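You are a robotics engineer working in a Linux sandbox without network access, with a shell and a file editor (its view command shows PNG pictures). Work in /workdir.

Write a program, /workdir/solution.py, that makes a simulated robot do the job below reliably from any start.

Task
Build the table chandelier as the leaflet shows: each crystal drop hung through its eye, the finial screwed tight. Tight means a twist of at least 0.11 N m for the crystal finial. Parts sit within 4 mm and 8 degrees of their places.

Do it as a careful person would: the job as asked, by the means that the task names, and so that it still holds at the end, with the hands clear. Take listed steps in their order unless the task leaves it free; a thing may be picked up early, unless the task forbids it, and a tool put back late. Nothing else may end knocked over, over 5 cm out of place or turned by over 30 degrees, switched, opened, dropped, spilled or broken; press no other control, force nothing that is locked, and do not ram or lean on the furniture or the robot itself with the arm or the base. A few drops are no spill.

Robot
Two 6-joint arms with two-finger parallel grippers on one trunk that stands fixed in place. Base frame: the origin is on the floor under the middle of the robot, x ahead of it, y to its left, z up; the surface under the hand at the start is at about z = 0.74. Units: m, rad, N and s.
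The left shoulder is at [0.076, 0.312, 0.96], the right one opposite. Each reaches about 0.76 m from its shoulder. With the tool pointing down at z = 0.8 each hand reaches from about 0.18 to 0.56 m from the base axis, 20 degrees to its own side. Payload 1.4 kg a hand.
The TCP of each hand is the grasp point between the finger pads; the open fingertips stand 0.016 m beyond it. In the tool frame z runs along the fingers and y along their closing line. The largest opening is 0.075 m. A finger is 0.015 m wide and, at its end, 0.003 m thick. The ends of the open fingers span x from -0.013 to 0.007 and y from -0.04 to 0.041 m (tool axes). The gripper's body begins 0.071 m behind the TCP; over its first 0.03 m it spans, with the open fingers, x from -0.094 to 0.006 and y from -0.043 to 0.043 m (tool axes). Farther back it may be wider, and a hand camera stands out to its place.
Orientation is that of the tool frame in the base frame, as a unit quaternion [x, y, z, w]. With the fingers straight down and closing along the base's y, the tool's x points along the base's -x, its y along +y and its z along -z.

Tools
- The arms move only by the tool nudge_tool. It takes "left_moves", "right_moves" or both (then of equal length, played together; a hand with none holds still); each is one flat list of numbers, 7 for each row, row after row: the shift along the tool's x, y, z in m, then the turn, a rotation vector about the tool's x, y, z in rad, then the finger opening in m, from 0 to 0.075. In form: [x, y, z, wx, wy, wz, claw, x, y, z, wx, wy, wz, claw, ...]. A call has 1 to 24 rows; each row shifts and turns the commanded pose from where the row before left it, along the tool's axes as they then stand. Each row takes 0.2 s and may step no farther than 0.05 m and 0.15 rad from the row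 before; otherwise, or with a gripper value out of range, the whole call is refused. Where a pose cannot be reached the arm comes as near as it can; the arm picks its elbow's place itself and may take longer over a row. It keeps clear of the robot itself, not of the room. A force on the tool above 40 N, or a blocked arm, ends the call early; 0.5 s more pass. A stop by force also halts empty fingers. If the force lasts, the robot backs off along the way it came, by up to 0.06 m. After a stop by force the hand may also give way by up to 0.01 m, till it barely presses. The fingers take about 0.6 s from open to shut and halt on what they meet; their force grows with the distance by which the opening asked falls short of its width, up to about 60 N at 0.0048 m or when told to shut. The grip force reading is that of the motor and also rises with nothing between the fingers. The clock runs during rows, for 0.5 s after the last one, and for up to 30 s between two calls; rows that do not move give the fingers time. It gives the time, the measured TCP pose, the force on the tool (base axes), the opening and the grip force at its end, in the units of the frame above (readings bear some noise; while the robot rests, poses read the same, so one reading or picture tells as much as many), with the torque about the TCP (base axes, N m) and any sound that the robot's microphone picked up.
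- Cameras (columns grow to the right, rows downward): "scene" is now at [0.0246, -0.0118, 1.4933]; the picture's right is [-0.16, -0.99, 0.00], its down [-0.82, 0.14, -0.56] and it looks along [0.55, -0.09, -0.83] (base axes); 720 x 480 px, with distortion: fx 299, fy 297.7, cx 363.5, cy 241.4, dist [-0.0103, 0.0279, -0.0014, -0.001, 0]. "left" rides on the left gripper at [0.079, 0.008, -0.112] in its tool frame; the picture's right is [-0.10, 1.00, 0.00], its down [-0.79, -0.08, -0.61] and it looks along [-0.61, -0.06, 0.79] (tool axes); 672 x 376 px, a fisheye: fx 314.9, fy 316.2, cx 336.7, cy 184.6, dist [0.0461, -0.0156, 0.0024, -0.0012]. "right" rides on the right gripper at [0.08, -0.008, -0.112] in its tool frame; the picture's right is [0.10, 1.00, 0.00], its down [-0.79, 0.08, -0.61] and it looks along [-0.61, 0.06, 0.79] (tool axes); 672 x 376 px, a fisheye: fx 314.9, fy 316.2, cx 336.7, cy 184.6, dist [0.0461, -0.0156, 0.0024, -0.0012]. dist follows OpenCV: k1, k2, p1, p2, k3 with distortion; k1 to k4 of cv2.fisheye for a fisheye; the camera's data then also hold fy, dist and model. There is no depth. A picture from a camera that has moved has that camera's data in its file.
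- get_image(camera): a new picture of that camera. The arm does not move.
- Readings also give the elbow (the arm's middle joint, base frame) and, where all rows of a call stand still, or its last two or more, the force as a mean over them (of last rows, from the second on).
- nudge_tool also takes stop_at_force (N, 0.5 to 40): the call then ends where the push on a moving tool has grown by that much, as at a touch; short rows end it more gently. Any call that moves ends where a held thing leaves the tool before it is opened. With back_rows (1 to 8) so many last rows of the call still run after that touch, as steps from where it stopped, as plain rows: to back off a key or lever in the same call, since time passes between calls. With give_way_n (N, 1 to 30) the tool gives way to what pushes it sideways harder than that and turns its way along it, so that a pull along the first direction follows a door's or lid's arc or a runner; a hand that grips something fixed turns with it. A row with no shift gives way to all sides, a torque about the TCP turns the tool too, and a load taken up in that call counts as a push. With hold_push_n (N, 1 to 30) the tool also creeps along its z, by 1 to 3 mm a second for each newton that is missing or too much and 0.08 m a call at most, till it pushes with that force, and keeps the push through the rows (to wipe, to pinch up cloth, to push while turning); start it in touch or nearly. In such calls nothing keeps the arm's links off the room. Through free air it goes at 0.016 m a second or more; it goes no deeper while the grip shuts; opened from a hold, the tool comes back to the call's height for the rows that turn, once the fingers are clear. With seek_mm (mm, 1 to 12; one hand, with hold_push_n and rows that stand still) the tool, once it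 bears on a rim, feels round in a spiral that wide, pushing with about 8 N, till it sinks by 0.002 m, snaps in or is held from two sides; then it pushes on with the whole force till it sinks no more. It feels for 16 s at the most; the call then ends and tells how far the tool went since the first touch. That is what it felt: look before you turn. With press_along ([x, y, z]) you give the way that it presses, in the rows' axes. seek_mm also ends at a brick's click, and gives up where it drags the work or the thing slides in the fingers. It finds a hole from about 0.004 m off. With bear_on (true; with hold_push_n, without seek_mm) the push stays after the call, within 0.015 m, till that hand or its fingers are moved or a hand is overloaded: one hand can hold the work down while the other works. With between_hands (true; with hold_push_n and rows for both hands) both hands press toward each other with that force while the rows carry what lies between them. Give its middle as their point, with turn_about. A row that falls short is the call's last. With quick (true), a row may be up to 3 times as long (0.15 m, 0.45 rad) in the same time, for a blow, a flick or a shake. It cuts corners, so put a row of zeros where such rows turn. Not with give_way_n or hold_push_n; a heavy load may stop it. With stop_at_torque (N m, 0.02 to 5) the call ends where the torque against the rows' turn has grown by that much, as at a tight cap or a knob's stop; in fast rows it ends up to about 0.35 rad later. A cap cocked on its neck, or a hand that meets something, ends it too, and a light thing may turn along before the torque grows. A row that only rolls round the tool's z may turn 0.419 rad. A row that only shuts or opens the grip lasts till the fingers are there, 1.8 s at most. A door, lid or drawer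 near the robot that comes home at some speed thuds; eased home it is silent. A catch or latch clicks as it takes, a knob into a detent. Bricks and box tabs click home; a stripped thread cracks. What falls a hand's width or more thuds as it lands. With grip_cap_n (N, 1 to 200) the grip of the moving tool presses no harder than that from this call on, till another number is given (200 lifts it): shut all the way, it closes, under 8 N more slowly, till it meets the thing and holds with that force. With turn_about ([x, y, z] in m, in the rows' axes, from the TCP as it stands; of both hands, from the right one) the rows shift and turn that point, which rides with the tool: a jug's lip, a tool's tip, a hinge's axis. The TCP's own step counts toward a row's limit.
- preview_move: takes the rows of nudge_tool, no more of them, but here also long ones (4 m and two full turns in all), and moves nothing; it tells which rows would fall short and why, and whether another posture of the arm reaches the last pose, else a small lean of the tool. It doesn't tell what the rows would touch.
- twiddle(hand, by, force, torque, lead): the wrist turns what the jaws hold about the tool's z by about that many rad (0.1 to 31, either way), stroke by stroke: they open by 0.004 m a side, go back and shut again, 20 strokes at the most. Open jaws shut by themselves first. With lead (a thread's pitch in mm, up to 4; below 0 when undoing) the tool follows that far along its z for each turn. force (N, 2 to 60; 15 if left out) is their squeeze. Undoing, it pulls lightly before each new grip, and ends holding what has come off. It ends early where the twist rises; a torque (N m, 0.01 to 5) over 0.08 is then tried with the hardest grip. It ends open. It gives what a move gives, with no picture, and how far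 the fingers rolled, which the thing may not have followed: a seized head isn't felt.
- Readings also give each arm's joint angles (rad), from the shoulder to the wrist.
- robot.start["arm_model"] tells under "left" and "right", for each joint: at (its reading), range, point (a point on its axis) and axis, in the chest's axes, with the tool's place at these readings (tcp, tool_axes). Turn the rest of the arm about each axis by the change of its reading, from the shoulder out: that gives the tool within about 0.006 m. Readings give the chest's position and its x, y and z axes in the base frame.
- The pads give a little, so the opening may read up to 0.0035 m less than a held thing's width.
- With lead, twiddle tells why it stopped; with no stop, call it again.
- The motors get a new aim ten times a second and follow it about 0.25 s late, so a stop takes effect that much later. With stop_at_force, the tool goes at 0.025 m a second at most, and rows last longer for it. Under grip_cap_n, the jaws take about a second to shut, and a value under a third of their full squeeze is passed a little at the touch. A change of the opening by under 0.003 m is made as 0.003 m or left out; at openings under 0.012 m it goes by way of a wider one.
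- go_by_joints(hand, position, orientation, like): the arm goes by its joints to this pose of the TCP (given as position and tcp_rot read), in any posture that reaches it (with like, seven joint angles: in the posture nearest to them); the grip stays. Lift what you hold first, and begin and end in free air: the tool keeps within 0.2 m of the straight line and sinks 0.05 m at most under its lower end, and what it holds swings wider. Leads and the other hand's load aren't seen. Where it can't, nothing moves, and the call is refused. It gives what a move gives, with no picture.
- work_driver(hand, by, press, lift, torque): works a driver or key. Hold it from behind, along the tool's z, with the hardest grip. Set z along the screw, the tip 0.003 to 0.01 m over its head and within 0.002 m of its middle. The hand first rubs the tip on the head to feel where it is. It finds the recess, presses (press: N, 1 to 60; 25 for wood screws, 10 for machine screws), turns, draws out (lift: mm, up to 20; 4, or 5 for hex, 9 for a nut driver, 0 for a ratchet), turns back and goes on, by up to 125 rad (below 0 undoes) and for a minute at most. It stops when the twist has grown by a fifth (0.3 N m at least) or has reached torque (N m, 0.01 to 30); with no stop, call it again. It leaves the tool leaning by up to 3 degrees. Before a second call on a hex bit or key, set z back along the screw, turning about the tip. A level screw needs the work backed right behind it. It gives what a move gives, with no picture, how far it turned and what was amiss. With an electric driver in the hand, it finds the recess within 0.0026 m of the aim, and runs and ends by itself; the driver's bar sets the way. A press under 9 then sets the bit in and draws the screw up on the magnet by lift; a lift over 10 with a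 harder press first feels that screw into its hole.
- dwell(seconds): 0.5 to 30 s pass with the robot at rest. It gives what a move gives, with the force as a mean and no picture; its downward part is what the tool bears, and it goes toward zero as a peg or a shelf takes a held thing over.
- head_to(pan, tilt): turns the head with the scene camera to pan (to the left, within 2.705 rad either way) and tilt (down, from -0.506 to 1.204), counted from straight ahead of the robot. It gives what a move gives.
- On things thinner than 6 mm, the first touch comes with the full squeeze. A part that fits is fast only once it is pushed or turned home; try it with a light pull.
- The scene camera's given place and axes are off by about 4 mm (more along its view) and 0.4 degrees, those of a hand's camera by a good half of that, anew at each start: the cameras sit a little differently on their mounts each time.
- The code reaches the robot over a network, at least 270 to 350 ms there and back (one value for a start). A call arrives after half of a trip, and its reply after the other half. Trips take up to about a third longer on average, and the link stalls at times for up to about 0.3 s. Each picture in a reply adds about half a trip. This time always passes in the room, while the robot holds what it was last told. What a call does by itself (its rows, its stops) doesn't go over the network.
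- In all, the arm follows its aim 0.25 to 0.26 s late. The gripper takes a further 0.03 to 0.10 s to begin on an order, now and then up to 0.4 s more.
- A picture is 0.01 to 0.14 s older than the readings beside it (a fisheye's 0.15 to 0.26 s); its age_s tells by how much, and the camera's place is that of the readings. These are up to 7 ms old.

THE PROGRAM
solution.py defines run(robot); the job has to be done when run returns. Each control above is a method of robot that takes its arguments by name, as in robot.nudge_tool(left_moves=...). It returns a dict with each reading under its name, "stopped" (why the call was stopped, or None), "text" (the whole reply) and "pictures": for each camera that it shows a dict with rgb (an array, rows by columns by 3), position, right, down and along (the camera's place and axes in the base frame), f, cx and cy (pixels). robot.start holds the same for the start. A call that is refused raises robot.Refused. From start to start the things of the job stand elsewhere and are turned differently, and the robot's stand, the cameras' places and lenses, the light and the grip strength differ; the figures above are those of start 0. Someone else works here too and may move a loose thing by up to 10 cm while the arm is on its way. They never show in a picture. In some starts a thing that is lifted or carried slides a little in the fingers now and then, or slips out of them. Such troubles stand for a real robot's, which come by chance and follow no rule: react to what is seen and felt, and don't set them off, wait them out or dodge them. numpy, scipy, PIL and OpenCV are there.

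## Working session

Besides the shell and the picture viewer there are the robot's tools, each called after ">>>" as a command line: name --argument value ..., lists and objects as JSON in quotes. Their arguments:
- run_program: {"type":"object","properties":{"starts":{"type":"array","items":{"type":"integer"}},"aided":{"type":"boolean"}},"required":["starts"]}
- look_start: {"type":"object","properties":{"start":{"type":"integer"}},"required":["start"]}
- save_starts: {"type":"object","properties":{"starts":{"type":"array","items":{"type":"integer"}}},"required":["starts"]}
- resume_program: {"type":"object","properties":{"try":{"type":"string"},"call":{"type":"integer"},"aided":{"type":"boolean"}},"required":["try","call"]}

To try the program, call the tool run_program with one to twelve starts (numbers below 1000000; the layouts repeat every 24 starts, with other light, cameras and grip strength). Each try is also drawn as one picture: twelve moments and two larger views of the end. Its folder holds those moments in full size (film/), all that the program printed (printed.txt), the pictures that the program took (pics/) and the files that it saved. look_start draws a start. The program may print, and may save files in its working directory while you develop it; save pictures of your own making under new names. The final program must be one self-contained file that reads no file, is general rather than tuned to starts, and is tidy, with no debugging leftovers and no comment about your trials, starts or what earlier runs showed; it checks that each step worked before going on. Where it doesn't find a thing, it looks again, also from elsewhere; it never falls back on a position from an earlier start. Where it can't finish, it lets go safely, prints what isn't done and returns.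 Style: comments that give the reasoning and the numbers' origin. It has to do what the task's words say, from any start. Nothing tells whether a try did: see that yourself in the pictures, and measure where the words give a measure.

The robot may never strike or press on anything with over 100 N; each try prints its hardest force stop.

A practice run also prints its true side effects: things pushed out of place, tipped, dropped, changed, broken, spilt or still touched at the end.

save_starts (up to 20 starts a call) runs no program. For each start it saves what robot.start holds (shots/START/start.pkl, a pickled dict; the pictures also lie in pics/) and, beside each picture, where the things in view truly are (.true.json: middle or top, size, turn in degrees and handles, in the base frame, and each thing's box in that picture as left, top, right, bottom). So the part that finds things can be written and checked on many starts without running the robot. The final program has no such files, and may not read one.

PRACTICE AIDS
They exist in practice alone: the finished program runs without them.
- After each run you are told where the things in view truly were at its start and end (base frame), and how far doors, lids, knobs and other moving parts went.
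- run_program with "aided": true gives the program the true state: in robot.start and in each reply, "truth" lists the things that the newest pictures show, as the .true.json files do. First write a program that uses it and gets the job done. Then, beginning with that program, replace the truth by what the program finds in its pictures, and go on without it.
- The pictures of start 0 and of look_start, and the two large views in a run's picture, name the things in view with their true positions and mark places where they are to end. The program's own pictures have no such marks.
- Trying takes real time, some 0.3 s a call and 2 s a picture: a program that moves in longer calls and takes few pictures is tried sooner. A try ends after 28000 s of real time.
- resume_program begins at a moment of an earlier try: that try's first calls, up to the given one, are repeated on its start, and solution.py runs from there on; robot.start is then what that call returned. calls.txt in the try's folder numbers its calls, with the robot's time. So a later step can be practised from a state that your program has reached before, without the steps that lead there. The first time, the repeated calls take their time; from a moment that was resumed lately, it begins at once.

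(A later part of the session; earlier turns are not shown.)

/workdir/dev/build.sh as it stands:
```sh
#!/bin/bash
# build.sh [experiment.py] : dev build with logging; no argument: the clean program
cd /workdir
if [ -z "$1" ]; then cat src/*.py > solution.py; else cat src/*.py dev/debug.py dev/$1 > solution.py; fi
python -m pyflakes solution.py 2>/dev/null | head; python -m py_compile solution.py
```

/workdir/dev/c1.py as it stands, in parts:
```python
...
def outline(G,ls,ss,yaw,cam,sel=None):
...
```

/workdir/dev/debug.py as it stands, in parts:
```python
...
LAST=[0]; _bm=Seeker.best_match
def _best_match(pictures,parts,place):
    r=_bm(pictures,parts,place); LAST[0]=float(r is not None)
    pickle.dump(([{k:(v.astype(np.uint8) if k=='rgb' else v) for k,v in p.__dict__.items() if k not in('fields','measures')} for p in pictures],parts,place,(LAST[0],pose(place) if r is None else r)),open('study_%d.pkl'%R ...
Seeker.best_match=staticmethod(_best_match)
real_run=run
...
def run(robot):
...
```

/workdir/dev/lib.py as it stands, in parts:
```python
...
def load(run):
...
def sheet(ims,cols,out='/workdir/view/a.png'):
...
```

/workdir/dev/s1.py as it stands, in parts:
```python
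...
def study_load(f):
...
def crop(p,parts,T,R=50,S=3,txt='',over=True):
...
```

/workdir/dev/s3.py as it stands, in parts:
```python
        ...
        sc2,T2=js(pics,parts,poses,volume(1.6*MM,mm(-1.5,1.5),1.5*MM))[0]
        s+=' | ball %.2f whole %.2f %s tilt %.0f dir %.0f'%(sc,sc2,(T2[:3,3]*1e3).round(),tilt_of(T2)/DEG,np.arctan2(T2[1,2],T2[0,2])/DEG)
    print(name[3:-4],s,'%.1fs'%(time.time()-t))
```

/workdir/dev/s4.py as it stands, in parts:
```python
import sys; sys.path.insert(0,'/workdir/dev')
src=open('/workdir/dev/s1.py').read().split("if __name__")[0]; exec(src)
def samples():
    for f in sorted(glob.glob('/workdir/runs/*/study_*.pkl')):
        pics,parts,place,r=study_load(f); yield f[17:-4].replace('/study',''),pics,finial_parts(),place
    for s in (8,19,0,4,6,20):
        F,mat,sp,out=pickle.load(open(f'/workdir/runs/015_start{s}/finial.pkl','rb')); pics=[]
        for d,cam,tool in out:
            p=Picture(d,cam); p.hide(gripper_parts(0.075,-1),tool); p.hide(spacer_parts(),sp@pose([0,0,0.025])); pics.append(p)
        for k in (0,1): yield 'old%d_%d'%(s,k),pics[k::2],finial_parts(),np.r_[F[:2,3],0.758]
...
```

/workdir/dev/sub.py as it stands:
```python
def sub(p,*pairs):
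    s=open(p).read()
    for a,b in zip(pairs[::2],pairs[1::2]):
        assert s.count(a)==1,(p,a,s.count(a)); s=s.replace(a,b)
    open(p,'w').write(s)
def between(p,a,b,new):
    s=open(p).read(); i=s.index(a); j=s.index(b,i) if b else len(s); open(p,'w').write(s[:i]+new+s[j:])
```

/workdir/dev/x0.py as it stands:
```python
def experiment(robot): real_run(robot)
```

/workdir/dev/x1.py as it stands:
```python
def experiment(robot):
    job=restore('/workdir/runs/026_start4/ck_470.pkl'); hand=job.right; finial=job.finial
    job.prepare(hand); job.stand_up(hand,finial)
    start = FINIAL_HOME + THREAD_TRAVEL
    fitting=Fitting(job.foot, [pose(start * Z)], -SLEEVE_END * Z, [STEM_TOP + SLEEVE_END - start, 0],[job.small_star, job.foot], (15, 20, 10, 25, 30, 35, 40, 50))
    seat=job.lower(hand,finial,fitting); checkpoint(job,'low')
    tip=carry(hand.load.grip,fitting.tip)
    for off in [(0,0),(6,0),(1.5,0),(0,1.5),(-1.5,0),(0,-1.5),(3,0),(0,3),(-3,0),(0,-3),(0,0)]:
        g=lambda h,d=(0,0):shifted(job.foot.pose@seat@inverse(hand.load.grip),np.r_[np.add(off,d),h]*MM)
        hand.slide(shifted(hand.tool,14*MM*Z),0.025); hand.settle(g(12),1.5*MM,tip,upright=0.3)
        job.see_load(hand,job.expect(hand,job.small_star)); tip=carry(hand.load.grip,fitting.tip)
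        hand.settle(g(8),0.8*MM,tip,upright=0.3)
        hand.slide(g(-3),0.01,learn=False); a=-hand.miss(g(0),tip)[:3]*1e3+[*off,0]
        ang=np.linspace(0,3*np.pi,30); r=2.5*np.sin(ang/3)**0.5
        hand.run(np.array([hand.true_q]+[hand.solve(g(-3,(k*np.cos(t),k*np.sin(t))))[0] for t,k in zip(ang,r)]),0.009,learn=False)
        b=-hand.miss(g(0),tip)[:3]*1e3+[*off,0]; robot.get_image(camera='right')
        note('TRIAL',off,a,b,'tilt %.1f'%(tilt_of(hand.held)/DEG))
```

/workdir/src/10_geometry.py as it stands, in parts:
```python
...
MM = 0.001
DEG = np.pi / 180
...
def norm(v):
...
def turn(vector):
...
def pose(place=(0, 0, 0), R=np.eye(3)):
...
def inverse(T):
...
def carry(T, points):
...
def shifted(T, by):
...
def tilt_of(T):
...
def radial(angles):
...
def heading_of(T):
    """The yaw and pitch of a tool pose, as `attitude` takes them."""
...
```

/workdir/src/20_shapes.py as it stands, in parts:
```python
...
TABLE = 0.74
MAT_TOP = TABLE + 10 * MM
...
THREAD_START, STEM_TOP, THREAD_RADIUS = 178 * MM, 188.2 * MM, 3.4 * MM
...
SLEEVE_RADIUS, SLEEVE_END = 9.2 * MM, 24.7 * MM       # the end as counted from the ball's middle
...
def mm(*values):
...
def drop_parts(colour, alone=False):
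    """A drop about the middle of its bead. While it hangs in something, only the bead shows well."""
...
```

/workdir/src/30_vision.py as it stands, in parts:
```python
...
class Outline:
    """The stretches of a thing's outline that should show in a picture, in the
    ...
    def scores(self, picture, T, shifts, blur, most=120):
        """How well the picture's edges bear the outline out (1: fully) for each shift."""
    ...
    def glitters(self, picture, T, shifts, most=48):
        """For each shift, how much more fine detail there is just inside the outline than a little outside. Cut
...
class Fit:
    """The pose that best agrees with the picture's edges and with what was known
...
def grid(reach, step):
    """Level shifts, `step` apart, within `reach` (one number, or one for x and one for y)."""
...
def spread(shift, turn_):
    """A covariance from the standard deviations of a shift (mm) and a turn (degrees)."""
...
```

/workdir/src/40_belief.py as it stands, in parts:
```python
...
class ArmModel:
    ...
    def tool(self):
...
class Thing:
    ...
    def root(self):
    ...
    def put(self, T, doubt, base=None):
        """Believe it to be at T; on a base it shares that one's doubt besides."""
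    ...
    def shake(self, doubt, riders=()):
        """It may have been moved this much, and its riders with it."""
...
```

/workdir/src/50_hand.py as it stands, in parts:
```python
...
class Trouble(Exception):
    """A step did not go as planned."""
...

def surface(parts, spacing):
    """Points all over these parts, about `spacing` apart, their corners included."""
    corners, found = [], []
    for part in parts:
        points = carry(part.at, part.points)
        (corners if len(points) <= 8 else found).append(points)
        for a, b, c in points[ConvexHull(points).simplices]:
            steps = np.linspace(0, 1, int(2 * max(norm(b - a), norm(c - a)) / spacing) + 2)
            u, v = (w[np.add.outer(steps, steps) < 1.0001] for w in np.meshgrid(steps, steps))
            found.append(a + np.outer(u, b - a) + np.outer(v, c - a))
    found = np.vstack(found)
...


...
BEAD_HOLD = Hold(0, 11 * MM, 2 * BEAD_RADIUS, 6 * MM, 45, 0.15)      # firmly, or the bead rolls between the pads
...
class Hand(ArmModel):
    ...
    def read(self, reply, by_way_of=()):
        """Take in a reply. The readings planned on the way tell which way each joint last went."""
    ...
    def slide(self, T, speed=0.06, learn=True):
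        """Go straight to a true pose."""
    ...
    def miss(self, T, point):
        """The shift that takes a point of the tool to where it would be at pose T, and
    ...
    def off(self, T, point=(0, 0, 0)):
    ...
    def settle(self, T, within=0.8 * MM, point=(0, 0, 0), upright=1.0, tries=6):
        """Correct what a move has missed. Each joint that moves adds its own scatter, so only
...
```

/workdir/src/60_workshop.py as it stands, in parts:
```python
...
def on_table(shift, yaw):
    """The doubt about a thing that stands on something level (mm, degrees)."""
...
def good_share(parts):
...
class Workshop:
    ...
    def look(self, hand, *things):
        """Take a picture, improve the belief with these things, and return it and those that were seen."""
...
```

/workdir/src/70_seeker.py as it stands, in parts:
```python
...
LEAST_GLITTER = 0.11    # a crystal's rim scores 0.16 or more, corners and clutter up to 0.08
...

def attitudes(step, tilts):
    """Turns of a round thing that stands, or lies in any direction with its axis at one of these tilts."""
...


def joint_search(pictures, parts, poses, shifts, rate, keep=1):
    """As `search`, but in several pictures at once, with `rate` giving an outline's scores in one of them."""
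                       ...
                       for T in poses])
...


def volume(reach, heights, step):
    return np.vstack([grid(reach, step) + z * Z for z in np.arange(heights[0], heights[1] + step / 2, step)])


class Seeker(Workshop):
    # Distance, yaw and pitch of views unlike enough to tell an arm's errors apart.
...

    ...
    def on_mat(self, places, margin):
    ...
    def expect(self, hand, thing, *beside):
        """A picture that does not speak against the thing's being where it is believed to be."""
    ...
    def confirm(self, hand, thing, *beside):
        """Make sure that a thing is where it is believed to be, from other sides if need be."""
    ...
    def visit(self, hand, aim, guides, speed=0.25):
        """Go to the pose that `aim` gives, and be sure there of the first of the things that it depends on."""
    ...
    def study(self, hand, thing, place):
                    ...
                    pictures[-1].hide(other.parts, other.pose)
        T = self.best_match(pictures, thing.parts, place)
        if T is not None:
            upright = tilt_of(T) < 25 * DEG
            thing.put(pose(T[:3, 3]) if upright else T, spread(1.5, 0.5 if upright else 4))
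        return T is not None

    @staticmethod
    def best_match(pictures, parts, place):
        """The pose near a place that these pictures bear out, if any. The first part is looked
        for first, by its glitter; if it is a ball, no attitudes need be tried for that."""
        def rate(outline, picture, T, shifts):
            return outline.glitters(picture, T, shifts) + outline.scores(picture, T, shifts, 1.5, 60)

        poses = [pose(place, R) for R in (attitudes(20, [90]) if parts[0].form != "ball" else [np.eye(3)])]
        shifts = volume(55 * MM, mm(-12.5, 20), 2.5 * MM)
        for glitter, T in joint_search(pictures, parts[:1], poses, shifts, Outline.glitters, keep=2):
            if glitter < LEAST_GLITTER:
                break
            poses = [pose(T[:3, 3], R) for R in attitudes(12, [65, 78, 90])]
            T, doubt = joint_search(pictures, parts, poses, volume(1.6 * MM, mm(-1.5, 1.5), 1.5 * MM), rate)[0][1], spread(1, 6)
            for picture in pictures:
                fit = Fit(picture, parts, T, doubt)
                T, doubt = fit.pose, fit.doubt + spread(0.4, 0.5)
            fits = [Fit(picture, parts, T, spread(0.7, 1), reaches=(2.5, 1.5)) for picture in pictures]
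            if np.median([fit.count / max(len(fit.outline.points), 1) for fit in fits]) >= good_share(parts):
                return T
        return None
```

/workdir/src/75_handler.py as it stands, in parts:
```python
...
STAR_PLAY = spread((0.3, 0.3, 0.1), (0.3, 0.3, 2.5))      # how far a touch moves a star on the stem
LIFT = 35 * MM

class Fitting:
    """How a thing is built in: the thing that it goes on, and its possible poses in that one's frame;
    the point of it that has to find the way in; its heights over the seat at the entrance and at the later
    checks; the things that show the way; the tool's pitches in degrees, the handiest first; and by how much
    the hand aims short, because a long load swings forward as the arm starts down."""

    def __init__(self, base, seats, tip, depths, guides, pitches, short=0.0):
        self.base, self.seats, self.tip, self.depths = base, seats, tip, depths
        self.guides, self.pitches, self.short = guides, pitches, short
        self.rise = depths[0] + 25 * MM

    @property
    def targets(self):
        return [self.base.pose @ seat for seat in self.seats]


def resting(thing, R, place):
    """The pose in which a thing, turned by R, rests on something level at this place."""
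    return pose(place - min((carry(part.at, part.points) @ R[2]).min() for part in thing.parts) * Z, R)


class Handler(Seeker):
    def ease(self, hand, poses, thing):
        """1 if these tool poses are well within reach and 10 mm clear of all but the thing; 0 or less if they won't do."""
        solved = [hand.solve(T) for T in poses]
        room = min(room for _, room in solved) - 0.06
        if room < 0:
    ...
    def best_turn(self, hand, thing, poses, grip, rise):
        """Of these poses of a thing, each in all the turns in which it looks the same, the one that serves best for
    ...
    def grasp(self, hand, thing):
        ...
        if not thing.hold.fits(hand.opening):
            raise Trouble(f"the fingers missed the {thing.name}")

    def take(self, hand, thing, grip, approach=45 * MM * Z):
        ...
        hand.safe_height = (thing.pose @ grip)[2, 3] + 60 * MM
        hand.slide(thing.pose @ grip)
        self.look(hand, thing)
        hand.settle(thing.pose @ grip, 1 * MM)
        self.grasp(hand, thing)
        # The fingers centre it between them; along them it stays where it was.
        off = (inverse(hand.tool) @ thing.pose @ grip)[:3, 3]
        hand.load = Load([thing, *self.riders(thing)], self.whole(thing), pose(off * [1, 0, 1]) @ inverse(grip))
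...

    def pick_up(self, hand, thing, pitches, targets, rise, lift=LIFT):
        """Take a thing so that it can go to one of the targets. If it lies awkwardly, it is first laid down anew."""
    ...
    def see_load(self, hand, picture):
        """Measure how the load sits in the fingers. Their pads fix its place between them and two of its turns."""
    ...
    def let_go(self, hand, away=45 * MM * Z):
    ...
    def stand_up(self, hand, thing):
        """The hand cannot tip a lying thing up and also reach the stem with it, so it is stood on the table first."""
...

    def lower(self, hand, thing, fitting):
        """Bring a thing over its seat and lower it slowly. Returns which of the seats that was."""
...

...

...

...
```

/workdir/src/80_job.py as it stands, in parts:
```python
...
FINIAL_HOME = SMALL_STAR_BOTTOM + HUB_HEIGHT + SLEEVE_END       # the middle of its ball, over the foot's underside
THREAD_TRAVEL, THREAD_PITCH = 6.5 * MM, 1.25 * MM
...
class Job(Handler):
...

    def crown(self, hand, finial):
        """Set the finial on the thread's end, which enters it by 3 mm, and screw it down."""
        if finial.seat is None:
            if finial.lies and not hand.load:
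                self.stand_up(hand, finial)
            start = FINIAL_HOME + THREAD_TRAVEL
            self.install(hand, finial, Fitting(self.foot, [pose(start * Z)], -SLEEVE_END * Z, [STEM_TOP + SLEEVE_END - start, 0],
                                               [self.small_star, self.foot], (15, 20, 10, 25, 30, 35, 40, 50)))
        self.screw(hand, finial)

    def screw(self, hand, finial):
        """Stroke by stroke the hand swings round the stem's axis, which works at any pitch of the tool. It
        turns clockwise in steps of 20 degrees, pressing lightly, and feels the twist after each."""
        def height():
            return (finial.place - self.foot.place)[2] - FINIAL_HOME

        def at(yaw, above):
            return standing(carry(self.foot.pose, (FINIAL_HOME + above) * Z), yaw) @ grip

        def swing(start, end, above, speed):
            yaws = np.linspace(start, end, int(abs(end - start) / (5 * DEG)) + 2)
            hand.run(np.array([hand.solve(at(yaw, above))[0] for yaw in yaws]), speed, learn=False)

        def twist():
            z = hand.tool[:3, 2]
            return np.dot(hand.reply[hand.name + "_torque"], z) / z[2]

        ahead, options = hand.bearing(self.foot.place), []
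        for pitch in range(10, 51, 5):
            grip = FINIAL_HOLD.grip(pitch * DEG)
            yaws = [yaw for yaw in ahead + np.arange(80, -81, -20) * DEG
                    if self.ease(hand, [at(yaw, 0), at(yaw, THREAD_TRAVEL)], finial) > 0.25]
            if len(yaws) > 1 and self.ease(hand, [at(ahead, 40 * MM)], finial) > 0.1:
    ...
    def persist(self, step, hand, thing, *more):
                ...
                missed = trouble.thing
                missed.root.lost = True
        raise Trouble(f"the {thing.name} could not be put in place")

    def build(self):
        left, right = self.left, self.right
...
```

View /workdir/view/a.png

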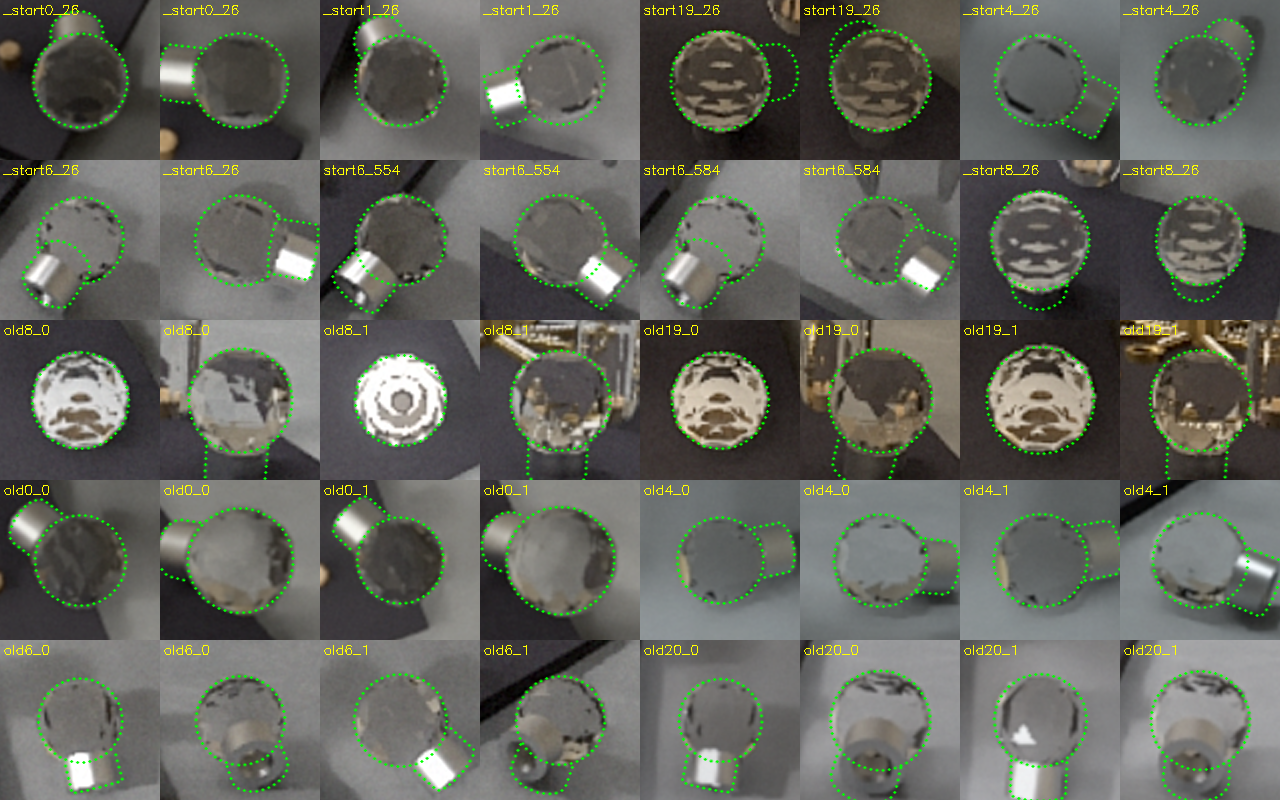

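```bash
cd /workdir && python - <<'EOF'
import sys; sys.path.insert(0,'dev')
from sub import *
between('src/70_seeker.py','def attitudes','def joint_search','''def lying(place, direction, tilt):
    """A pose with its axis leaning this way and this far, in degrees."""
    return pose(place, turn(direction * DEG * Z) @ turn(tilt * DEG * Y))


''')
between('src/70_seeker.py','def volume','class Seeker','''def joint_fit(pictures, parts, T, doubt):
    """The pose that fits all pictures, and the share of its whole outline that the middling one bears out."""
    for picture in pictures:
        fit = Fit(picture, parts, T, doubt)
        T, doubt = fit.pose, fit.doubt + spread(0.4, 0.5)
    fits = [Fit(picture, parts, T, spread(0.7, 1), reaches=(2.5, 1.5)) for picture in pictures]
    return T, np.median([fit.count / max(len(fit.outline.points), 1) for fit in fits])


''')
between('src/70_seeker.py','''        T = self.best_match(pictures''',None,'''        T = self.best_match(pictures, thing.parts, place)
        if T is not None:
            upright = tilt_of(T) < 25 * DEG
            thing.put(pose(T[:3, 3]) if upright else T, spread(1, 0.5 if upright else (2, 2, 5)))
        return T is not None

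    def best_match(self, pictures, parts, place):
        """The pose near a place that these pictures bear out, if any. The first part is found by its glitter.
        If that is a ball, its height tells whether the thing stands; if it lies, its other end rests on something."""
        def gap(part, T):
            points = carry(T @ part.at, part.points)
            return abs((points[:, 2] - np.where(self.on_mat(points, -2 * MM), MAT_TOP, TABLE)).min())

        def edges(outline, picture, T, shifts):
            return outline.scores(picture, T, shifts, 1.5)

        is_ball, directions = parts[0].form == "ball", range(0, 360, 10)
        poses = [pose(place)] + [lying(place, direction, 90) for direction in directions[:18] if not is_ball]
        shifts = np.vstack([grid(55 * MM, 2.5 * MM) + height * MM * Z for height in np.arange(-12.5, 21, 2.5)])
        for glitter, T in joint_search(pictures, parts[:1], poses, shifts, Outline.glitters, keep=2):
            if glitter < LEAST_GLITTER:
                break
            T, _ = joint_fit(pictures, parts[:1], T, spread(1.2, (1, 1, 5)))
            if is_ball and gap(parts[0], T) < 5 * MM:
                poses = [min((lying(T[:3, 3], direction, tilt) for tilt in range(50, 111, 2)), key=lambda P: gap(parts[-1], P))
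                         for direction in directions]
                T = joint_search(pictures, parts, poses, np.zeros((1, 3)), edges)[0][1]
            T, share = joint_fit(pictures, parts, T, spread(0.7, (1.5, 1.5, 5)))
            if share >= good_share(parts):
                return T
        return None
''')
between('src/75_handler.py','class Fitting','def resting','''class Fitting:
    """How a thing is built in: the thing that it goes on, and its possible poses in that one's frame;
    the point of it that has to find the way in; its heights over the seat at the entrance and at the later
    checks; the things that show the way; the tool's pitches in degrees, the handiest first; and by how much
    the hand aims short, because a load swings forward as the arm starts down."""

    def __init__(self, base, seats, tip, depths, guides, pitches, short=0.0):
        self.base, self.seats, self.tip, self.depths = base, seats, tip, depths
        self.guides, self.pitches, self.short = guides, pitches, short
        self.rise = depths[0] + 25 * MM
        self.seat = None        # the one that is chosen

    @property
    def targets(self):
        return [self.base.pose @ seat for seat in self.seats]

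    def goal(self, hand, height):
        """The tool's pose with the load at this height. Once it is in, it takes its base along to the middle of that one's play."""
        T = (self.base.pose if height > 0 else self.base.home) @ self.seat @ inverse(hand.load.grip)
        return shifted(T, height * Z - (height > 0) * self.short * radial(heading_of(T)[0]))

    def point(self, hand):
        return carry(hand.load.grip, self.tip)


''')
between('src/75_handler.py','    def lower(self',None,'''    def bring(self, hand, thing, fitting):
        """Take a thing and hold it just over the entrance to its seat."""
        entrance = fitting.depths[0]
        if not hand.load:
            self.pick_up(hand, thing, fitting.pitches, fitting.targets, fitting.rise, entrance + 15 * MM if thing.base else LIFT)
        target = self.best_turn(hand, thing, fitting.targets, inverse(hand.load.grip), fitting.rise)[1]
        fitting.seat = inverse(fitting.base.pose) @ target
        self.visit(hand, lambda: fitting.goal(hand, fitting.rise), fitting.guides, 0.15)
        hand.safe_height = fitting.goal(hand, fitting.rise)[2, 3]
        hand.settle(fitting.goal(hand, entrance + 9 * MM), 1.5 * MM, fitting.point(hand), upright=0.3)
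        self.see_load(hand, self.expect(hand, *fitting.guides))

    def lower(self, hand, fitting):
        entrance, *further = fitting.depths
        hand.settle(fitting.goal(hand, entrance + 5 * MM), 0.8 * MM, fitting.point(hand), upright=0.3)
        if fitting.base.base:
            self.shake(fitting.base, STAR_PLAY)
        for height in (*further, -2 * MM):
            goal = fitting.goal(hand, height)
            hand.slide(goal, 0.025 if height <= 0 else 0.01, learn=False)
            # The arm gives way by 5 mm for each newton, so this shows a part that has met a rim.
            if height >= 0 and norm(hand.miss(goal, fitting.point(hand))[:3]) > 6 * MM:
                raise Trouble(f"the {hand.load.thing.name} does not go down")

    def release(self, hand, fitting):
        """Let go of the load on its seat, and see that it sits there."""
        thing, base = hand.load.thing, fitting.base
        if thing.hold is BEAD_HOLD:
            thing.parts = drop_parts(thing.name.split()[0])
        thing.put(base.pose @ fitting.seat, spread((0.6, 0.6, 0.4), (0.7, 0.7, 3)), base)
        self.let_go(hand)
        self.confirm(hand, thing, *fitting.guides)
        if norm(thing.place - carry(base.pose, fitting.seat[:3, 3])) > 3.5 * MM:
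            raise Trouble(f"the {thing.name} is not in its place")
        thing.seat = fitting.seat

    def install(self, hand, thing, fitting):
        self.bring(hand, thing, fitting)
        self.lower(hand, fitting)
        self.release(hand, fitting)
''')
between('src/80_job.py','    def crown(self','    def screw','''    def crown(self, hand, finial):
        """Set the finial on the thread's end and screw it down."""
        if finial.seat is None:
            if finial.lies and not hand.load:
                self.stand_up(hand, finial)
            start = FINIAL_HOME + THREAD_TRAVEL
            fitting = Fitting(self.foot, [pose(start * Z)], -SLEEVE_END * Z, [STEM_TOP + SLEEVE_END - start],
                              [self.small_star, self.foot], (15, 20, 10, 25, 30, 35, 40, 50))
            self.bring(hand, finial, fitting)
            self.find_thread(hand, fitting)
            self.release(hand, fitting)
        self.screw(hand, finial)

    @staticmethod
    def find_thread(hand, fitting):
        """The thread's end enters the finial by only 3 mm, which is too little to see. So the sleeve's rim is first
        set on it on purpose, to feel that height, and then places near the middle are tried until it sinks further."""
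        def touch(forward, sideways):
            middle = fitting.goal(hand, 0)
            aim = shifted(middle, turn(heading_of(middle)[0] * Z) @ mm(forward, sideways, 0))
            if hand.tool[2, 3] < aim[2, 3] + 8 * MM:
                hand.slide(shifted(hand.tool, 8 * MM * Z), 0.025)
            hand.settle(shifted(aim, 8 * MM * Z), 0.8 * MM, fitting.point(hand), upright=0.3)
            hand.slide(shifted(aim, -2 * MM * Z), 0.01, learn=False)
            return -hand.miss(middle, fitting.point(hand))[2]

        rim = touch(-1.5, 6)
        # The first aims lie short, as the hand swings forward by some 1.5 mm on its way down.
        if not any(touch(*aim) < rim - 2.2 * MM for aim in ((-1.5, 0), (-2.5, -1), (-2.5, 1), (-1, -2), (-1, 2), (0.5, 0))):
            raise Trouble("the finial does not find the thread")

''')
sub('src/75_handler.py','''        hand.slide(thing.pose @ grip)
        self.look(hand, thing)
        hand.settle(thing.pose @ grip, 1 * MM)
''','''        hand.slide(thing.pose @ grip)
        if hand.off(thing.pose @ grip) > 7 * MM:
            raise Missed(thing)
        self.look(hand, thing)
        hand.settle(thing.pose @ grip, 1 * MM)
''','''            raise Trouble(f"the fingers missed the {thing.name}")''','''            raise Missed(thing)''')
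sub('src/50_hand.py','''def surface(parts''','''class Missed(Trouble):
    def __init__(self, thing):
        super().__init__(f"the fingers missed the {thing.name}")
        self.thing = thing


def surface(parts''')
sub('src/80_job.py','''                missed.root.lost = True
''','''                missed.root.lost = True
            elif isinstance(trouble, Missed) and trouble.thing.base is None:
                trouble.thing.lost = True
''')
sub('dev/debug.py','''def _best_match(pictures,parts,place):
    r=_bm(pictures,parts,place)''','''def _best_match(s,pictures,parts,place):
    r=_bm(s,pictures,parts,place)''',"Seeker.best_match=staticmethod(_best_match)","Seeker.best_match=_best_match")
EOF
cat > dev/s5.py <<'EOF'
import sys; sys.path.insert(0,'/workdir/dev')
exec(open('/workdir/dev/s4.py').read().split("\nif __name__")[0])
ims=[]
def mat_of(name):
    if name.startswith('old'): return pickle.load(open('/workdir/runs/015_start%s/finial.pkl'%name[3:-2],'rb'))[1]
def all_samples():
    for f in sorted(glob.glob('/workdir/runs/*/study_*.pkl')):
        pics,parts,place,r=study_load(f); run=f.split('/')[-2]; c=sorted(glob.glob(f'/workdir/runs/{run}/ck_*.pkl'))
        if c: yield run[:3]+'_'+run[9:]+f.split('study')[-1][:-4],pics,parts,place,ck(run,c[0].split('ck_')[1][:-4]).mat.pose
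    for name,pics,parts,place in samples():
        if name.startswith('old'): yield name,pics,parts,place,mat_of(name)
job=ck('026_start4','470')
for name,pics,parts,place,mat in all_samples():
    if len(sys.argv)>1 and not any(name.startswith(a) for a in sys.argv[1:]): continue
    job.mat.put(mat,on_table(1,1)); t=time.time()
    T=job.best_match(pics,parts,place)
    print('%-14s'%name,None if T is None else '%s tilt %.0f dir %.0f'%((T[:3,3]*1e3).round(1),tilt_of(T)/DEG,np.arctan2(T[1,2],T[0,2])/DEG),'%.1f'%(time.time()-t))
    if T is not None: ims+=[crop(p,parts,T,40,2,name[-10:]) for p in pics[::2]]
sheet(ims,8)
EOF
python dev/s5.py
```

```text
026_0_26       [ 339.3 -430.1  763.4] tilt 81 dir -153 0.9
026_1_26       [ 417.5 -501.1  754.1] tilt 79 dir -143 0.8
026_19_26      [ 453.7 -383.9  775. ] tilt 0 dir 126 0.6
026_4_26       [ 447.8 -430.   753.3] tilt 81 dir 95 0.8
026_4_557      None 0.5
026_4_563      None 0.5
026_4_569      None 0.4
026_4_576      None 0.4
026_4_583      None 0.4
026_6_26       [ 460.  -414.8  754.7] tilt 78 dir -1 0.8
026_6_554      [ 471.3 -394.1  753.9] tilt 78 dir -2 0.9
026_6_584      [ 463.8 -411.8  754.7] tilt 77 dir -2 0.8
026_8_26       [ 390.4 -368.7  774.9] tilt 0 dir 39 0.6
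old8_0         [ 390.4 -368.8  774.3] tilt 1 dir 171 0.6
old8_1         [ 390.4 -368.2  774.5] tilt 1 dir 133 0.6
old19_0        [ 454.3 -383.9  774.1] tilt 0 dir -102 0.6
old19_1        [ 453.6 -383.7  773.7] tilt 0 dir 119 0.6
old0_0         [ 338.8 -430.6  763.6] tilt 80 dir -152 0.8
old0_1         [ 338.9 -430.   763.6] tilt 80 dir -161 0.8
old4_0         [ 448.5 -429.8  754.3] tilt 79 dir 93 0.8
old4_1         [ 448.8 -430.1  753.4] tilt 81 dir 93 0.8
old6_0         [ 460.2 -414.9  753.7] tilt 78 dir -179 0.8
old6_1         [ 460.1 -414.5  754. ] tilt 79 dir -1 0.8
old20_0        [ 367.  -313.7  753.7] tilt 78 dir -9 0.8
old20_1        [ 368.1 -313.8  753.5] tilt 80 dir -167 0.8
```

```bash
cd /workdir && python - <<'EOF'
import sys; sys.path.insert(0,'dev')
from sub import *
sub('src/70_seeker.py','''        def edges(outline, picture, T, shifts):
            return outline.scores(picture, T, shifts, 1.5)
''','''        def support(outline, picture, T, shifts):
            return len(outline.points) * (outline.scores(picture, T, shifts, 1.5) + outline.glitters(picture, T, shifts))
''','np.zeros((1, 3)), edges)','np.zeros((1, 3)), support)')
EOF
python dev/s5.py | awk '{print $1,$(NF-3),$(NF-1)}' | tr '\n' ';'; dev/build.sh x0.py
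```

```text
026_0_26 81 -153;026_1_26 79 -143;026_19_26 0 126;026_4_26 81 95;026_4_557 026_4_557      None 0.5 None;026_4_563 026_4_563      None 0.6 None;026_4_569 026_4_569      None 0.4 None;026_4_576 026_4_576      None 0.4 None;026_4_583 026_4_583      None 0.4 None;026_6_26 78 -1;026_6_554 78 -2;026_6_584 77 -2;026_8_26 0 39;old8_0 1 171;old8_1 1 133;old19_0 0 -102;old19_1 0 119;old0_0 80 -152;old0_1 80 -161;old4_0 79 93;old4_1 81 93;old6_0 78 4;old6_1 79 -1;old20_0 78 -9;old20_1 80 -5;
```

>>> run_program --starts '[30,28,27,35,41,45]'

```text
start 30: the program ran to its end; ended at 1843 s after 761 calls; force stops 0; side effects: none; picture: runs/028_start30/film.png
truly, at the start (base frame, m): chandelier foot middle [0.572, 0.004, 0.835], turned -15.0 degrees; large star middle [0.571, -0.248, 0.759], turned -40.0 degrees; crystal spacer middle [0.489, -0.346, 0.775], turned -85.0 degrees; small star middle [0.44, -0.241, 0.759], turned -40.0 degrees; clear crystal drop middle [0.565, 0.287, 0.804], turned -101.0 degrees; clear crystal drop middle [0.557, 0.244, 0.804], turned -101.0 degrees; clear crystal drop middle [0.548, 0.201, 0.804], turned -101.0 degrees; clear crystal drop middle [0.54, 0.157, 0.804], turned -101.0 degrees; pink crystal drop middle [0.492, 0.301, 0.796], turned -101.0 degrees; pink crystal drop middle [0.483, 0.258, 0.796], turned -101.0 degrees; pink crystal drop middle [0.475, 0.215, 0.796], turned -101.0 degrees; pink crystal drop middle [0.466, 0.172, 0.796], turned -101.0 degrees; purple crystal drop middle [0.418, 0.316, 0.788], turned -101.0 degrees; purple crystal drop middle [0.41, 0.272, 0.788], turned -101.0 degrees; purple crystal drop middle [0.401, 0.229, 0.788], turned -101.0 degrees; purple crystal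 drop middle [0.393, 0.186, 0.788], turned -101.0 degrees
truly, at the end (base frame, m): chandelier foot middle [0.371, -0.041, 0.835], turned -35.0 degrees; large star middle [0.371, -0.041, 0.844], turned -34.0 degrees; crystal spacer middle [0.372, -0.041, 0.878], turned -44.0 degrees; small star middle [0.372, -0.041, 0.912], turned -34.0 degrees; clear crystal drop middle [0.435, -0.083, 0.816], turned -155.0 degrees; clear crystal drop middle [0.329, -0.104, 0.816], turned 176.0 degrees; clear crystal drop middle [0.414, 0.022, 0.816], turned -154.0 degrees; clear crystal drop middle [0.309, 0.001, 0.816], turned -134.0 degrees; pink crystal drop middle [0.425, -0.03, 0.824], turned 166.0 degrees; pink crystal drop middle [0.362, 0.012, 0.824], turned -174.0 degrees; pink crystal drop middle [0.319, -0.051, 0.824], turned -157.0 degrees; pink crystal drop middle [0.382, -0.094, 0.824], turned -153.0 degrees; purple crystal drop middle [0.351, -0.072, 0.9], turned 164.0 degrees; purple crystal drop middle [0.404, -0.063, 0.9], turned -155.0 degrees; purple crystal drop middle [0.393, -0.01, 0.9], turned -163.0 degrees; purple crystal drop middle [0.341, -0.02, 0.9], turned -136.0 degrees
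The chandelier is built.
END ok calls 761 pics 162 t 1843.1 cpu 81

start 28: the program ran to its end; ended at 1966 s after 818 calls; force stops 0; side effects: none; picture: runs/028_start28/film.png
truly, at the start (base frame, m): chandelier foot middle [0.593, 0.012, 0.835], turned -127.0 degrees; large star middle [0.616, -0.249, 0.759], turned -41.0 degrees; crystal spacer middle [0.533, -0.345, 0.775], turned -86.0 degrees; small star middle [0.485, -0.241, 0.759], turned -41.0 degrees; clear crystal drop middle [0.613, 0.345, 0.804], turned -79.0 degrees; clear crystal drop middle [0.621, 0.302, 0.804], turned -79.0 degrees; clear crystal drop middle [0.629, 0.259, 0.804], turned -79.0 degrees; clear crystal drop middle [0.637, 0.215, 0.804], turned -79.0 degrees; pink crystal drop middle [0.54, 0.331, 0.796], turned -79.0 degrees; pink crystal drop middle [0.548, 0.288, 0.796], turned -79.0 degrees; pink crystal drop middle [0.556, 0.245, 0.796], turned -79.0 degrees; pink crystal drop middle [0.564, 0.202, 0.796], turned -79.0 degrees; purple crystal drop middle [0.466, 0.318, 0.788], turned -79.0 degrees; purple crystal drop middle [0.474, 0.274, 0.788], turned -79.0 degrees; purple crystal drop middle [0.482, 0.231, 0.788], turned -79.0 degrees; purple crystal drop middle [0.49, 0.188, 0.788], turned -79.0 degrees
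truly, at the end (base frame, m): chandelier foot middle [0.416, -0.046, 0.835], turned -123.0 degrees; large star middle [0.416, -0.047, 0.844], turned -31.0 degrees; crystal spacer middle [0.416, -0.046, 0.878], turned -46.0 degrees; small star middle [0.416, -0.046, 0.912], turned -33.0 degrees; clear crystal drop middle [0.481, -0.085, 0.816], turned -154.0 degrees; clear crystal drop middle [0.377, -0.112, 0.816], turned -76.0 degrees; clear crystal drop middle [0.455, 0.018, 0.816], turned -138.0 degrees; clear crystal drop middle [0.351, -0.008, 0.816], turned -117.0 degrees; pink crystal drop middle [0.429, -0.099, 0.824], turned -72.0 degrees; pink crystal drop middle [0.468, -0.034, 0.824], turned -172.0 degrees; pink crystal drop middle [0.364, -0.06, 0.824], turned -92.0 degrees; pink crystal drop middle [0.404, 0.005, 0.824], turned -141.0 degrees; purple crystal drop middle [0.447, -0.068, 0.9], turned -127.0 degrees; purple crystal drop middle [0.395, -0.079, 0.9], turned -158.0 degrees; purple crystal drop middle [0.437, -0.016, 0.9], turned -145.0 degrees; purple crystal drop middle [0.384, -0.026, 0.9], turned -102.0 degrees
Trouble with the finial: the finial does not find the thread
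The chandelier is built.
END ok calls 818 pics 163 t 1965.9 cpu 86

start 27: the program ran to its end; ended at 504 s after 226 calls; force stops 0; side effects: none; picture: runs/028_start27/film.png
truly, at the start (base frame, m): chandelier foot middle [0.521, -0.048, 0.835], turned -104.0 degrees; large star middle [0.508, -0.308, 0.759], turned -47.0 degrees; crystal spacer middle [0.415, -0.394, 0.775], turned -92.0 degrees; small star middle [0.379, -0.285, 0.759], turned -47.0 degrees; clear crystal drop middle [0.571, 0.21, 0.804], turned -116.0 degrees; clear crystal drop middle [0.552, 0.171, 0.804], turned -116.0 degrees; clear crystal drop middle [0.532, 0.131, 0.804], turned -116.0 degrees; clear crystal drop middle [0.513, 0.092, 0.804], turned -116.0 degrees; pink crystal drop middle [0.504, 0.243, 0.796], turned -116.0 degrees; pink crystal drop middle [0.485, 0.204, 0.796], turned -116.0 degrees; pink crystal drop middle [0.465, 0.164, 0.796], turned -116.0 degrees; pink crystal drop middle [0.446, 0.125, 0.796], turned -116.0 degrees; purple crystal drop middle [0.437, 0.276, 0.788], turned -116.0 degrees; purple crystal drop middle [0.417, 0.237, 0.788], turned -116.0 degrees; purple crystal drop middle [0.398, 0.197, 0.788], turned -116.0 degrees; purple crystal drop middle [0.378, 0.158, 0.788], turned -116.0 degrees
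truly, at the end (base frame, m): chandelier foot middle [0.317, -0.025, 0.835], turned -124.0 degrees; large star middle [0.317, -0.025, 0.844], turned 58.0 degrees; crystal spacer middle [0.415, -0.394, 0.775], turned -92.0 degrees; small star middle [0.379, -0.285, 0.759], turned -47.0 degrees; clear crystal drop middle [0.571, 0.21, 0.804], turned -116.0 degrees; clear crystal drop middle [0.552, 0.171, 0.804], turned -116.0 degrees; clear crystal drop middle [0.532, 0.131, 0.804], turned -116.0 degrees; clear crystal drop middle [0.513, 0.092, 0.804], turned -116.0 degrees; pink crystal drop middle [0.504, 0.243, 0.796], turned -116.0 degrees; pink crystal drop middle [0.341, 0.225, 0.747], turned 20.0 degrees; pink crystal drop middle [0.306, 0.027, 0.824], turned -176.0 degrees; pink crystal drop middle [0.329, -0.078, 0.824], turned -154.0 degrees; purple crystal drop middle [0.437, 0.276, 0.788], turned -116.0 degrees; purple crystal drop middle [0.417, 0.237, 0.788], turned -116.0 degrees; purple crystal drop middle [0.398, 0.197, 0.788], turned -116.0 degrees; purple crystal drop middle [0.378, 0.158, 0.788], turned -116.0 degrees
Trouble with the large star: the foot is not where it was believed to be
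Trouble with the pink drop: the left hand finds no free way
Trouble with the pink drop: the left hand finds no free way
Trouble with the pink drop: the left hand finds no free way
Trouble with the pink drop: the left hand finds no free way
Trouble with the pink drop: the left hand finds no free way
Trouble with the pink drop: the left hand finds no free way
Trouble with the pink drop: the left hand finds no free way
Trouble with the pink drop: the left hand finds no free way
Gave up: the pink drop could not be put in place
Not done: the small star is not in place; the spacer is not in place; the finial is not in place; the purple dEND ok calls 226 pics 67 t 503.7 cpu 56

start 35: the program ran to its end; ended at 1806 s after 765 calls; force stops 0; side effects: none; picture: runs/028_start35/film.png
truly, at the start (base frame, m): chandelier foot middle [0.576, 0.002, 0.835], turned 169.0 degrees; large star middle [0.591, -0.244, 0.759], turned -44.0 degrees; crystal spacer middle [0.503, -0.336, 0.775], turned -89.0 degrees; small star middle [0.46, -0.229, 0.759], turned -44.0 degrees; clear crystal drop middle [0.601, 0.281, 0.804], turned -83.0 degrees; clear crystal drop middle [0.606, 0.238, 0.804], turned -83.0 degrees; clear crystal drop middle [0.611, 0.194, 0.804], turned -83.0 degrees; clear crystal drop middle [0.617, 0.15, 0.804], turned -83.0 degrees; pink crystal drop middle [0.526, 0.272, 0.796], turned -83.0 degrees; pink crystal drop middle [0.531, 0.229, 0.796], turned -83.0 degrees; pink crystal drop middle [0.537, 0.185, 0.796], turned -83.0 degrees; pink crystal drop middle [0.542, 0.141, 0.796], turned -83.0 degrees; purple crystal drop middle [0.452, 0.263, 0.788], turned -83.0 degrees; purple crystal drop middle [0.457, 0.219, 0.788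], turned -83.0 degrees; purple crystal drop middle [0.462, 0.176, 0.788], turned -83.0 degrees; purple crystal drop middle [0.468, 0.132, 0.788], turned -83.0 degrees
truly, at the end (base frame, m): chandelier foot middle [0.416, -0.05, 0.835], turned 141.0 degrees; large star middle [0.416, -0.05, 0.844], turned -36.0 degrees; crystal spacer middle [0.416, -0.049, 0.878], turned -57.0 degrees; small star middle [0.416, -0.05, 0.912], turned -37.0 degrees; clear crystal drop middle [0.478, -0.093, 0.816], turned -157.0 degrees; clear crystal drop middle [0.372, -0.112, 0.816], turned -96.0 degrees; clear crystal drop middle [0.46, 0.012, 0.816], turned -136.0 degrees; clear crystal drop middle [0.354, -0.006, 0.816], turned -128.0 degrees; pink crystal drop middle [0.425, -0.102, 0.824], turned -96.0 degrees; pink crystal drop middle [0.47, -0.041, 0.824], turned -166.0 degrees; pink crystal drop middle [0.364, -0.059, 0.824], turned -99.0 degrees; pink crystal drop middle [0.407, 0.003, 0.824], turned -135.0 degrees; purple crystal drop middle [0.393, -0.08, 0.9], turned -168.0 degrees; purple crystal drop middle [0.446, -0.073, 0.9], turned -128.0 degrees; purple crystal drop middle [0.438, -0.02, 0.9], turned -153.0 degrees; purple crystal drop middle [0.385, -0.027, 0.9], turned -112.0 degrees
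The chandelier is built.
END ok calls 765 pics 161 t 1805.9 cpu 86

start 41: the program ran to its end; ended at 1817 s after 770 calls; force stops 0; side effects: none; picture: runs/028_start41/film.png
truly, at the start (base frame, m): chandelier foot middle [0.528, 0.093, 0.835], turned 1.0 degrees; large star middle [0.603, -0.166, 0.759], turned -57.0 degrees; crystal spacer middle [0.496, -0.235, 0.775], turned -102.0 degrees; small star middle [0.48, -0.121, 0.759], turned -57.0 degrees; clear crystal drop middle [0.601, 0.392, 0.804], turned -98.0 degrees; clear crystal drop middle [0.595, 0.349, 0.804], turned -98.0 degrees; clear crystal drop middle [0.589, 0.305, 0.804], turned -98.0 degrees; clear crystal drop middle [0.584, 0.262, 0.804], turned -98.0 degrees; pink crystal drop middle [0.527, 0.402, 0.796], turned -98.0 degrees; pink crystal drop middle [0.521, 0.359, 0.796], turned -98.0 degrees; pink crystal drop middle [0.515, 0.315, 0.796], turned -98.0 degrees; pink crystal drop middle [0.509, 0.271, 0.796], turned -98.0 degrees; purple crystal drop middle [0.452, 0.412, 0.788], turned -98.0 degrees; purple crystal drop middle [0.446, 0.369, 0.788], turned -98.0 degrees; purple crystal drop middle [0.441, 0.325, 0.788], turned -98.0 degrees; purple crystal drop middle [0.435, 0.281, 0.788], turned -98.0 degrees
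truly, at the end (base frame, m): chandelier foot middle [0.418, 0.029, 0.835], turned -36.0 degrees; large star middle [0.418, 0.028, 0.844], turned -36.0 degrees; crystal spacer middle [0.418, 0.028, 0.878], turned -83.0 degrees; small star middle [0.417, 0.028, 0.912], turned -37.0 degrees; clear crystal drop middle [0.374, -0.033, 0.816], turned -116.0 degrees; clear crystal drop middle [0.461, 0.09, 0.816], turned -168.0 degrees; clear crystal drop middle [0.48, -0.016, 0.816], turned -147.0 degrees; clear crystal drop middle [0.357, 0.072, 0.816], turned -147.0 degrees; pink crystal drop middle [0.471, 0.037, 0.824], turned 165.0 degrees; pink crystal drop middle [0.365, 0.02, 0.824], turned -176.0 degrees; pink crystal drop middle [0.409, 0.081, 0.824], turned -176.0 degrees; pink crystal drop middle [0.427, -0.025, 0.824], turned -168.0 degrees; purple crystal drop middle [0.396, -0.002, 0.9], turned 154.0 degrees; purple crystal drop middle [0.44, 0.059, 0.9], turned 166.0 degrees; purple crystal drop middle [0.447, 0.005, 0.9], turned -158.0 degrees; purple crystal drop middle [0.387, 0.051, 0.9], turned -158.0 degrees
The chandelier is built.
END ok calls 770 pics 155 t 1816.7 cpu 78

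start 45: the program ran to its end; ended at 1785 s after 723 calls; force stops 0; side effects: none; picture: runs/028_start45/film.png
truly, at the start (base frame, m): chandelier foot middle [0.59, -0.033, 0.835], turned 61.0 degrees; large star middle [0.55, -0.305, 0.759], turned -41.0 degrees; crystal spacer middle [0.467, -0.402, 0.775], turned -86.0 degrees; small star middle [0.419, -0.297, 0.759], turned -41.0 degrees; clear crystal drop middle [0.513, 0.241, 0.804], turned -100.0 degrees; clear crystal drop middle [0.506, 0.198, 0.804], turned -100.0 degrees; clear crystal drop middle [0.498, 0.154, 0.804], turned -100.0 degrees; clear crystal drop middle [0.491, 0.111, 0.804], turned -100.0 degrees; pink crystal drop middle [0.439, 0.254, 0.796], turned -100.0 degrees; pink crystal drop middle [0.432, 0.211, 0.796], turned -100.0 degrees; pink crystal drop middle [0.424, 0.167, 0.796], turned -100.0 degrees; pink crystal drop middle [0.417, 0.124, 0.796], turned -100.0 degrees; purple crystal drop middle [0.365, 0.267, 0.788], turned -100.0 degrees; purple crystal drop middle [0.358, 0.223, 0.788], turned -100.0 degrees; purple crystal drop middle [0.35, 0.18, 0.788], turned -100.0 degrees; purple crystal drop middle [0.343, 0.137, 0.788], turned -100.0 degrees
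truly, at the end (base frame, m): chandelier foot middle [0.369, -0.048, 0.835], turned 56.0 degrees; large star middle [0.369, -0.048, 0.844], turned -34.0 degrees; crystal spacer middle [0.369, -0.048, 0.878], turned -35.0 degrees; small star middle [0.369, -0.048, 0.912], turned -33.0 degrees; clear crystal drop middle [0.433, -0.091, 0.816], turned -144.0 degrees; clear crystal drop middle [0.327, -0.112, 0.816], turned 165.0 degrees; clear crystal drop middle [0.411, 0.014, 0.816], turned -142.0 degrees; clear crystal drop middle [0.307, -0.006, 0.816], turned -135.0 degrees; pink crystal drop middle [0.38, -0.102, 0.824], turned -94.0 degrees; pink crystal drop middle [0.422, -0.038, 0.824], turned 176.0 degrees; pink crystal drop middle [0.317, -0.059, 0.824], turned -103.0 degrees; pink crystal drop middle [0.359, 0.004, 0.824], turned -146.0 degrees; purple crystal drop middle [0.349, -0.08, 0.9], turned 161.0 degrees; purple crystal drop middle [0.389, -0.017, 0.9], turned -168.0 degrees; purple crystal drop middle [0.401, -0.069, 0.9], turned -132.0 degrees; purple crystal drop middle [0.337, -0.029, 0.9], turned -126.0 degrees
The chandelier is built.
END ok calls 723 pics 149 t 1784.4 cpu 78
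```

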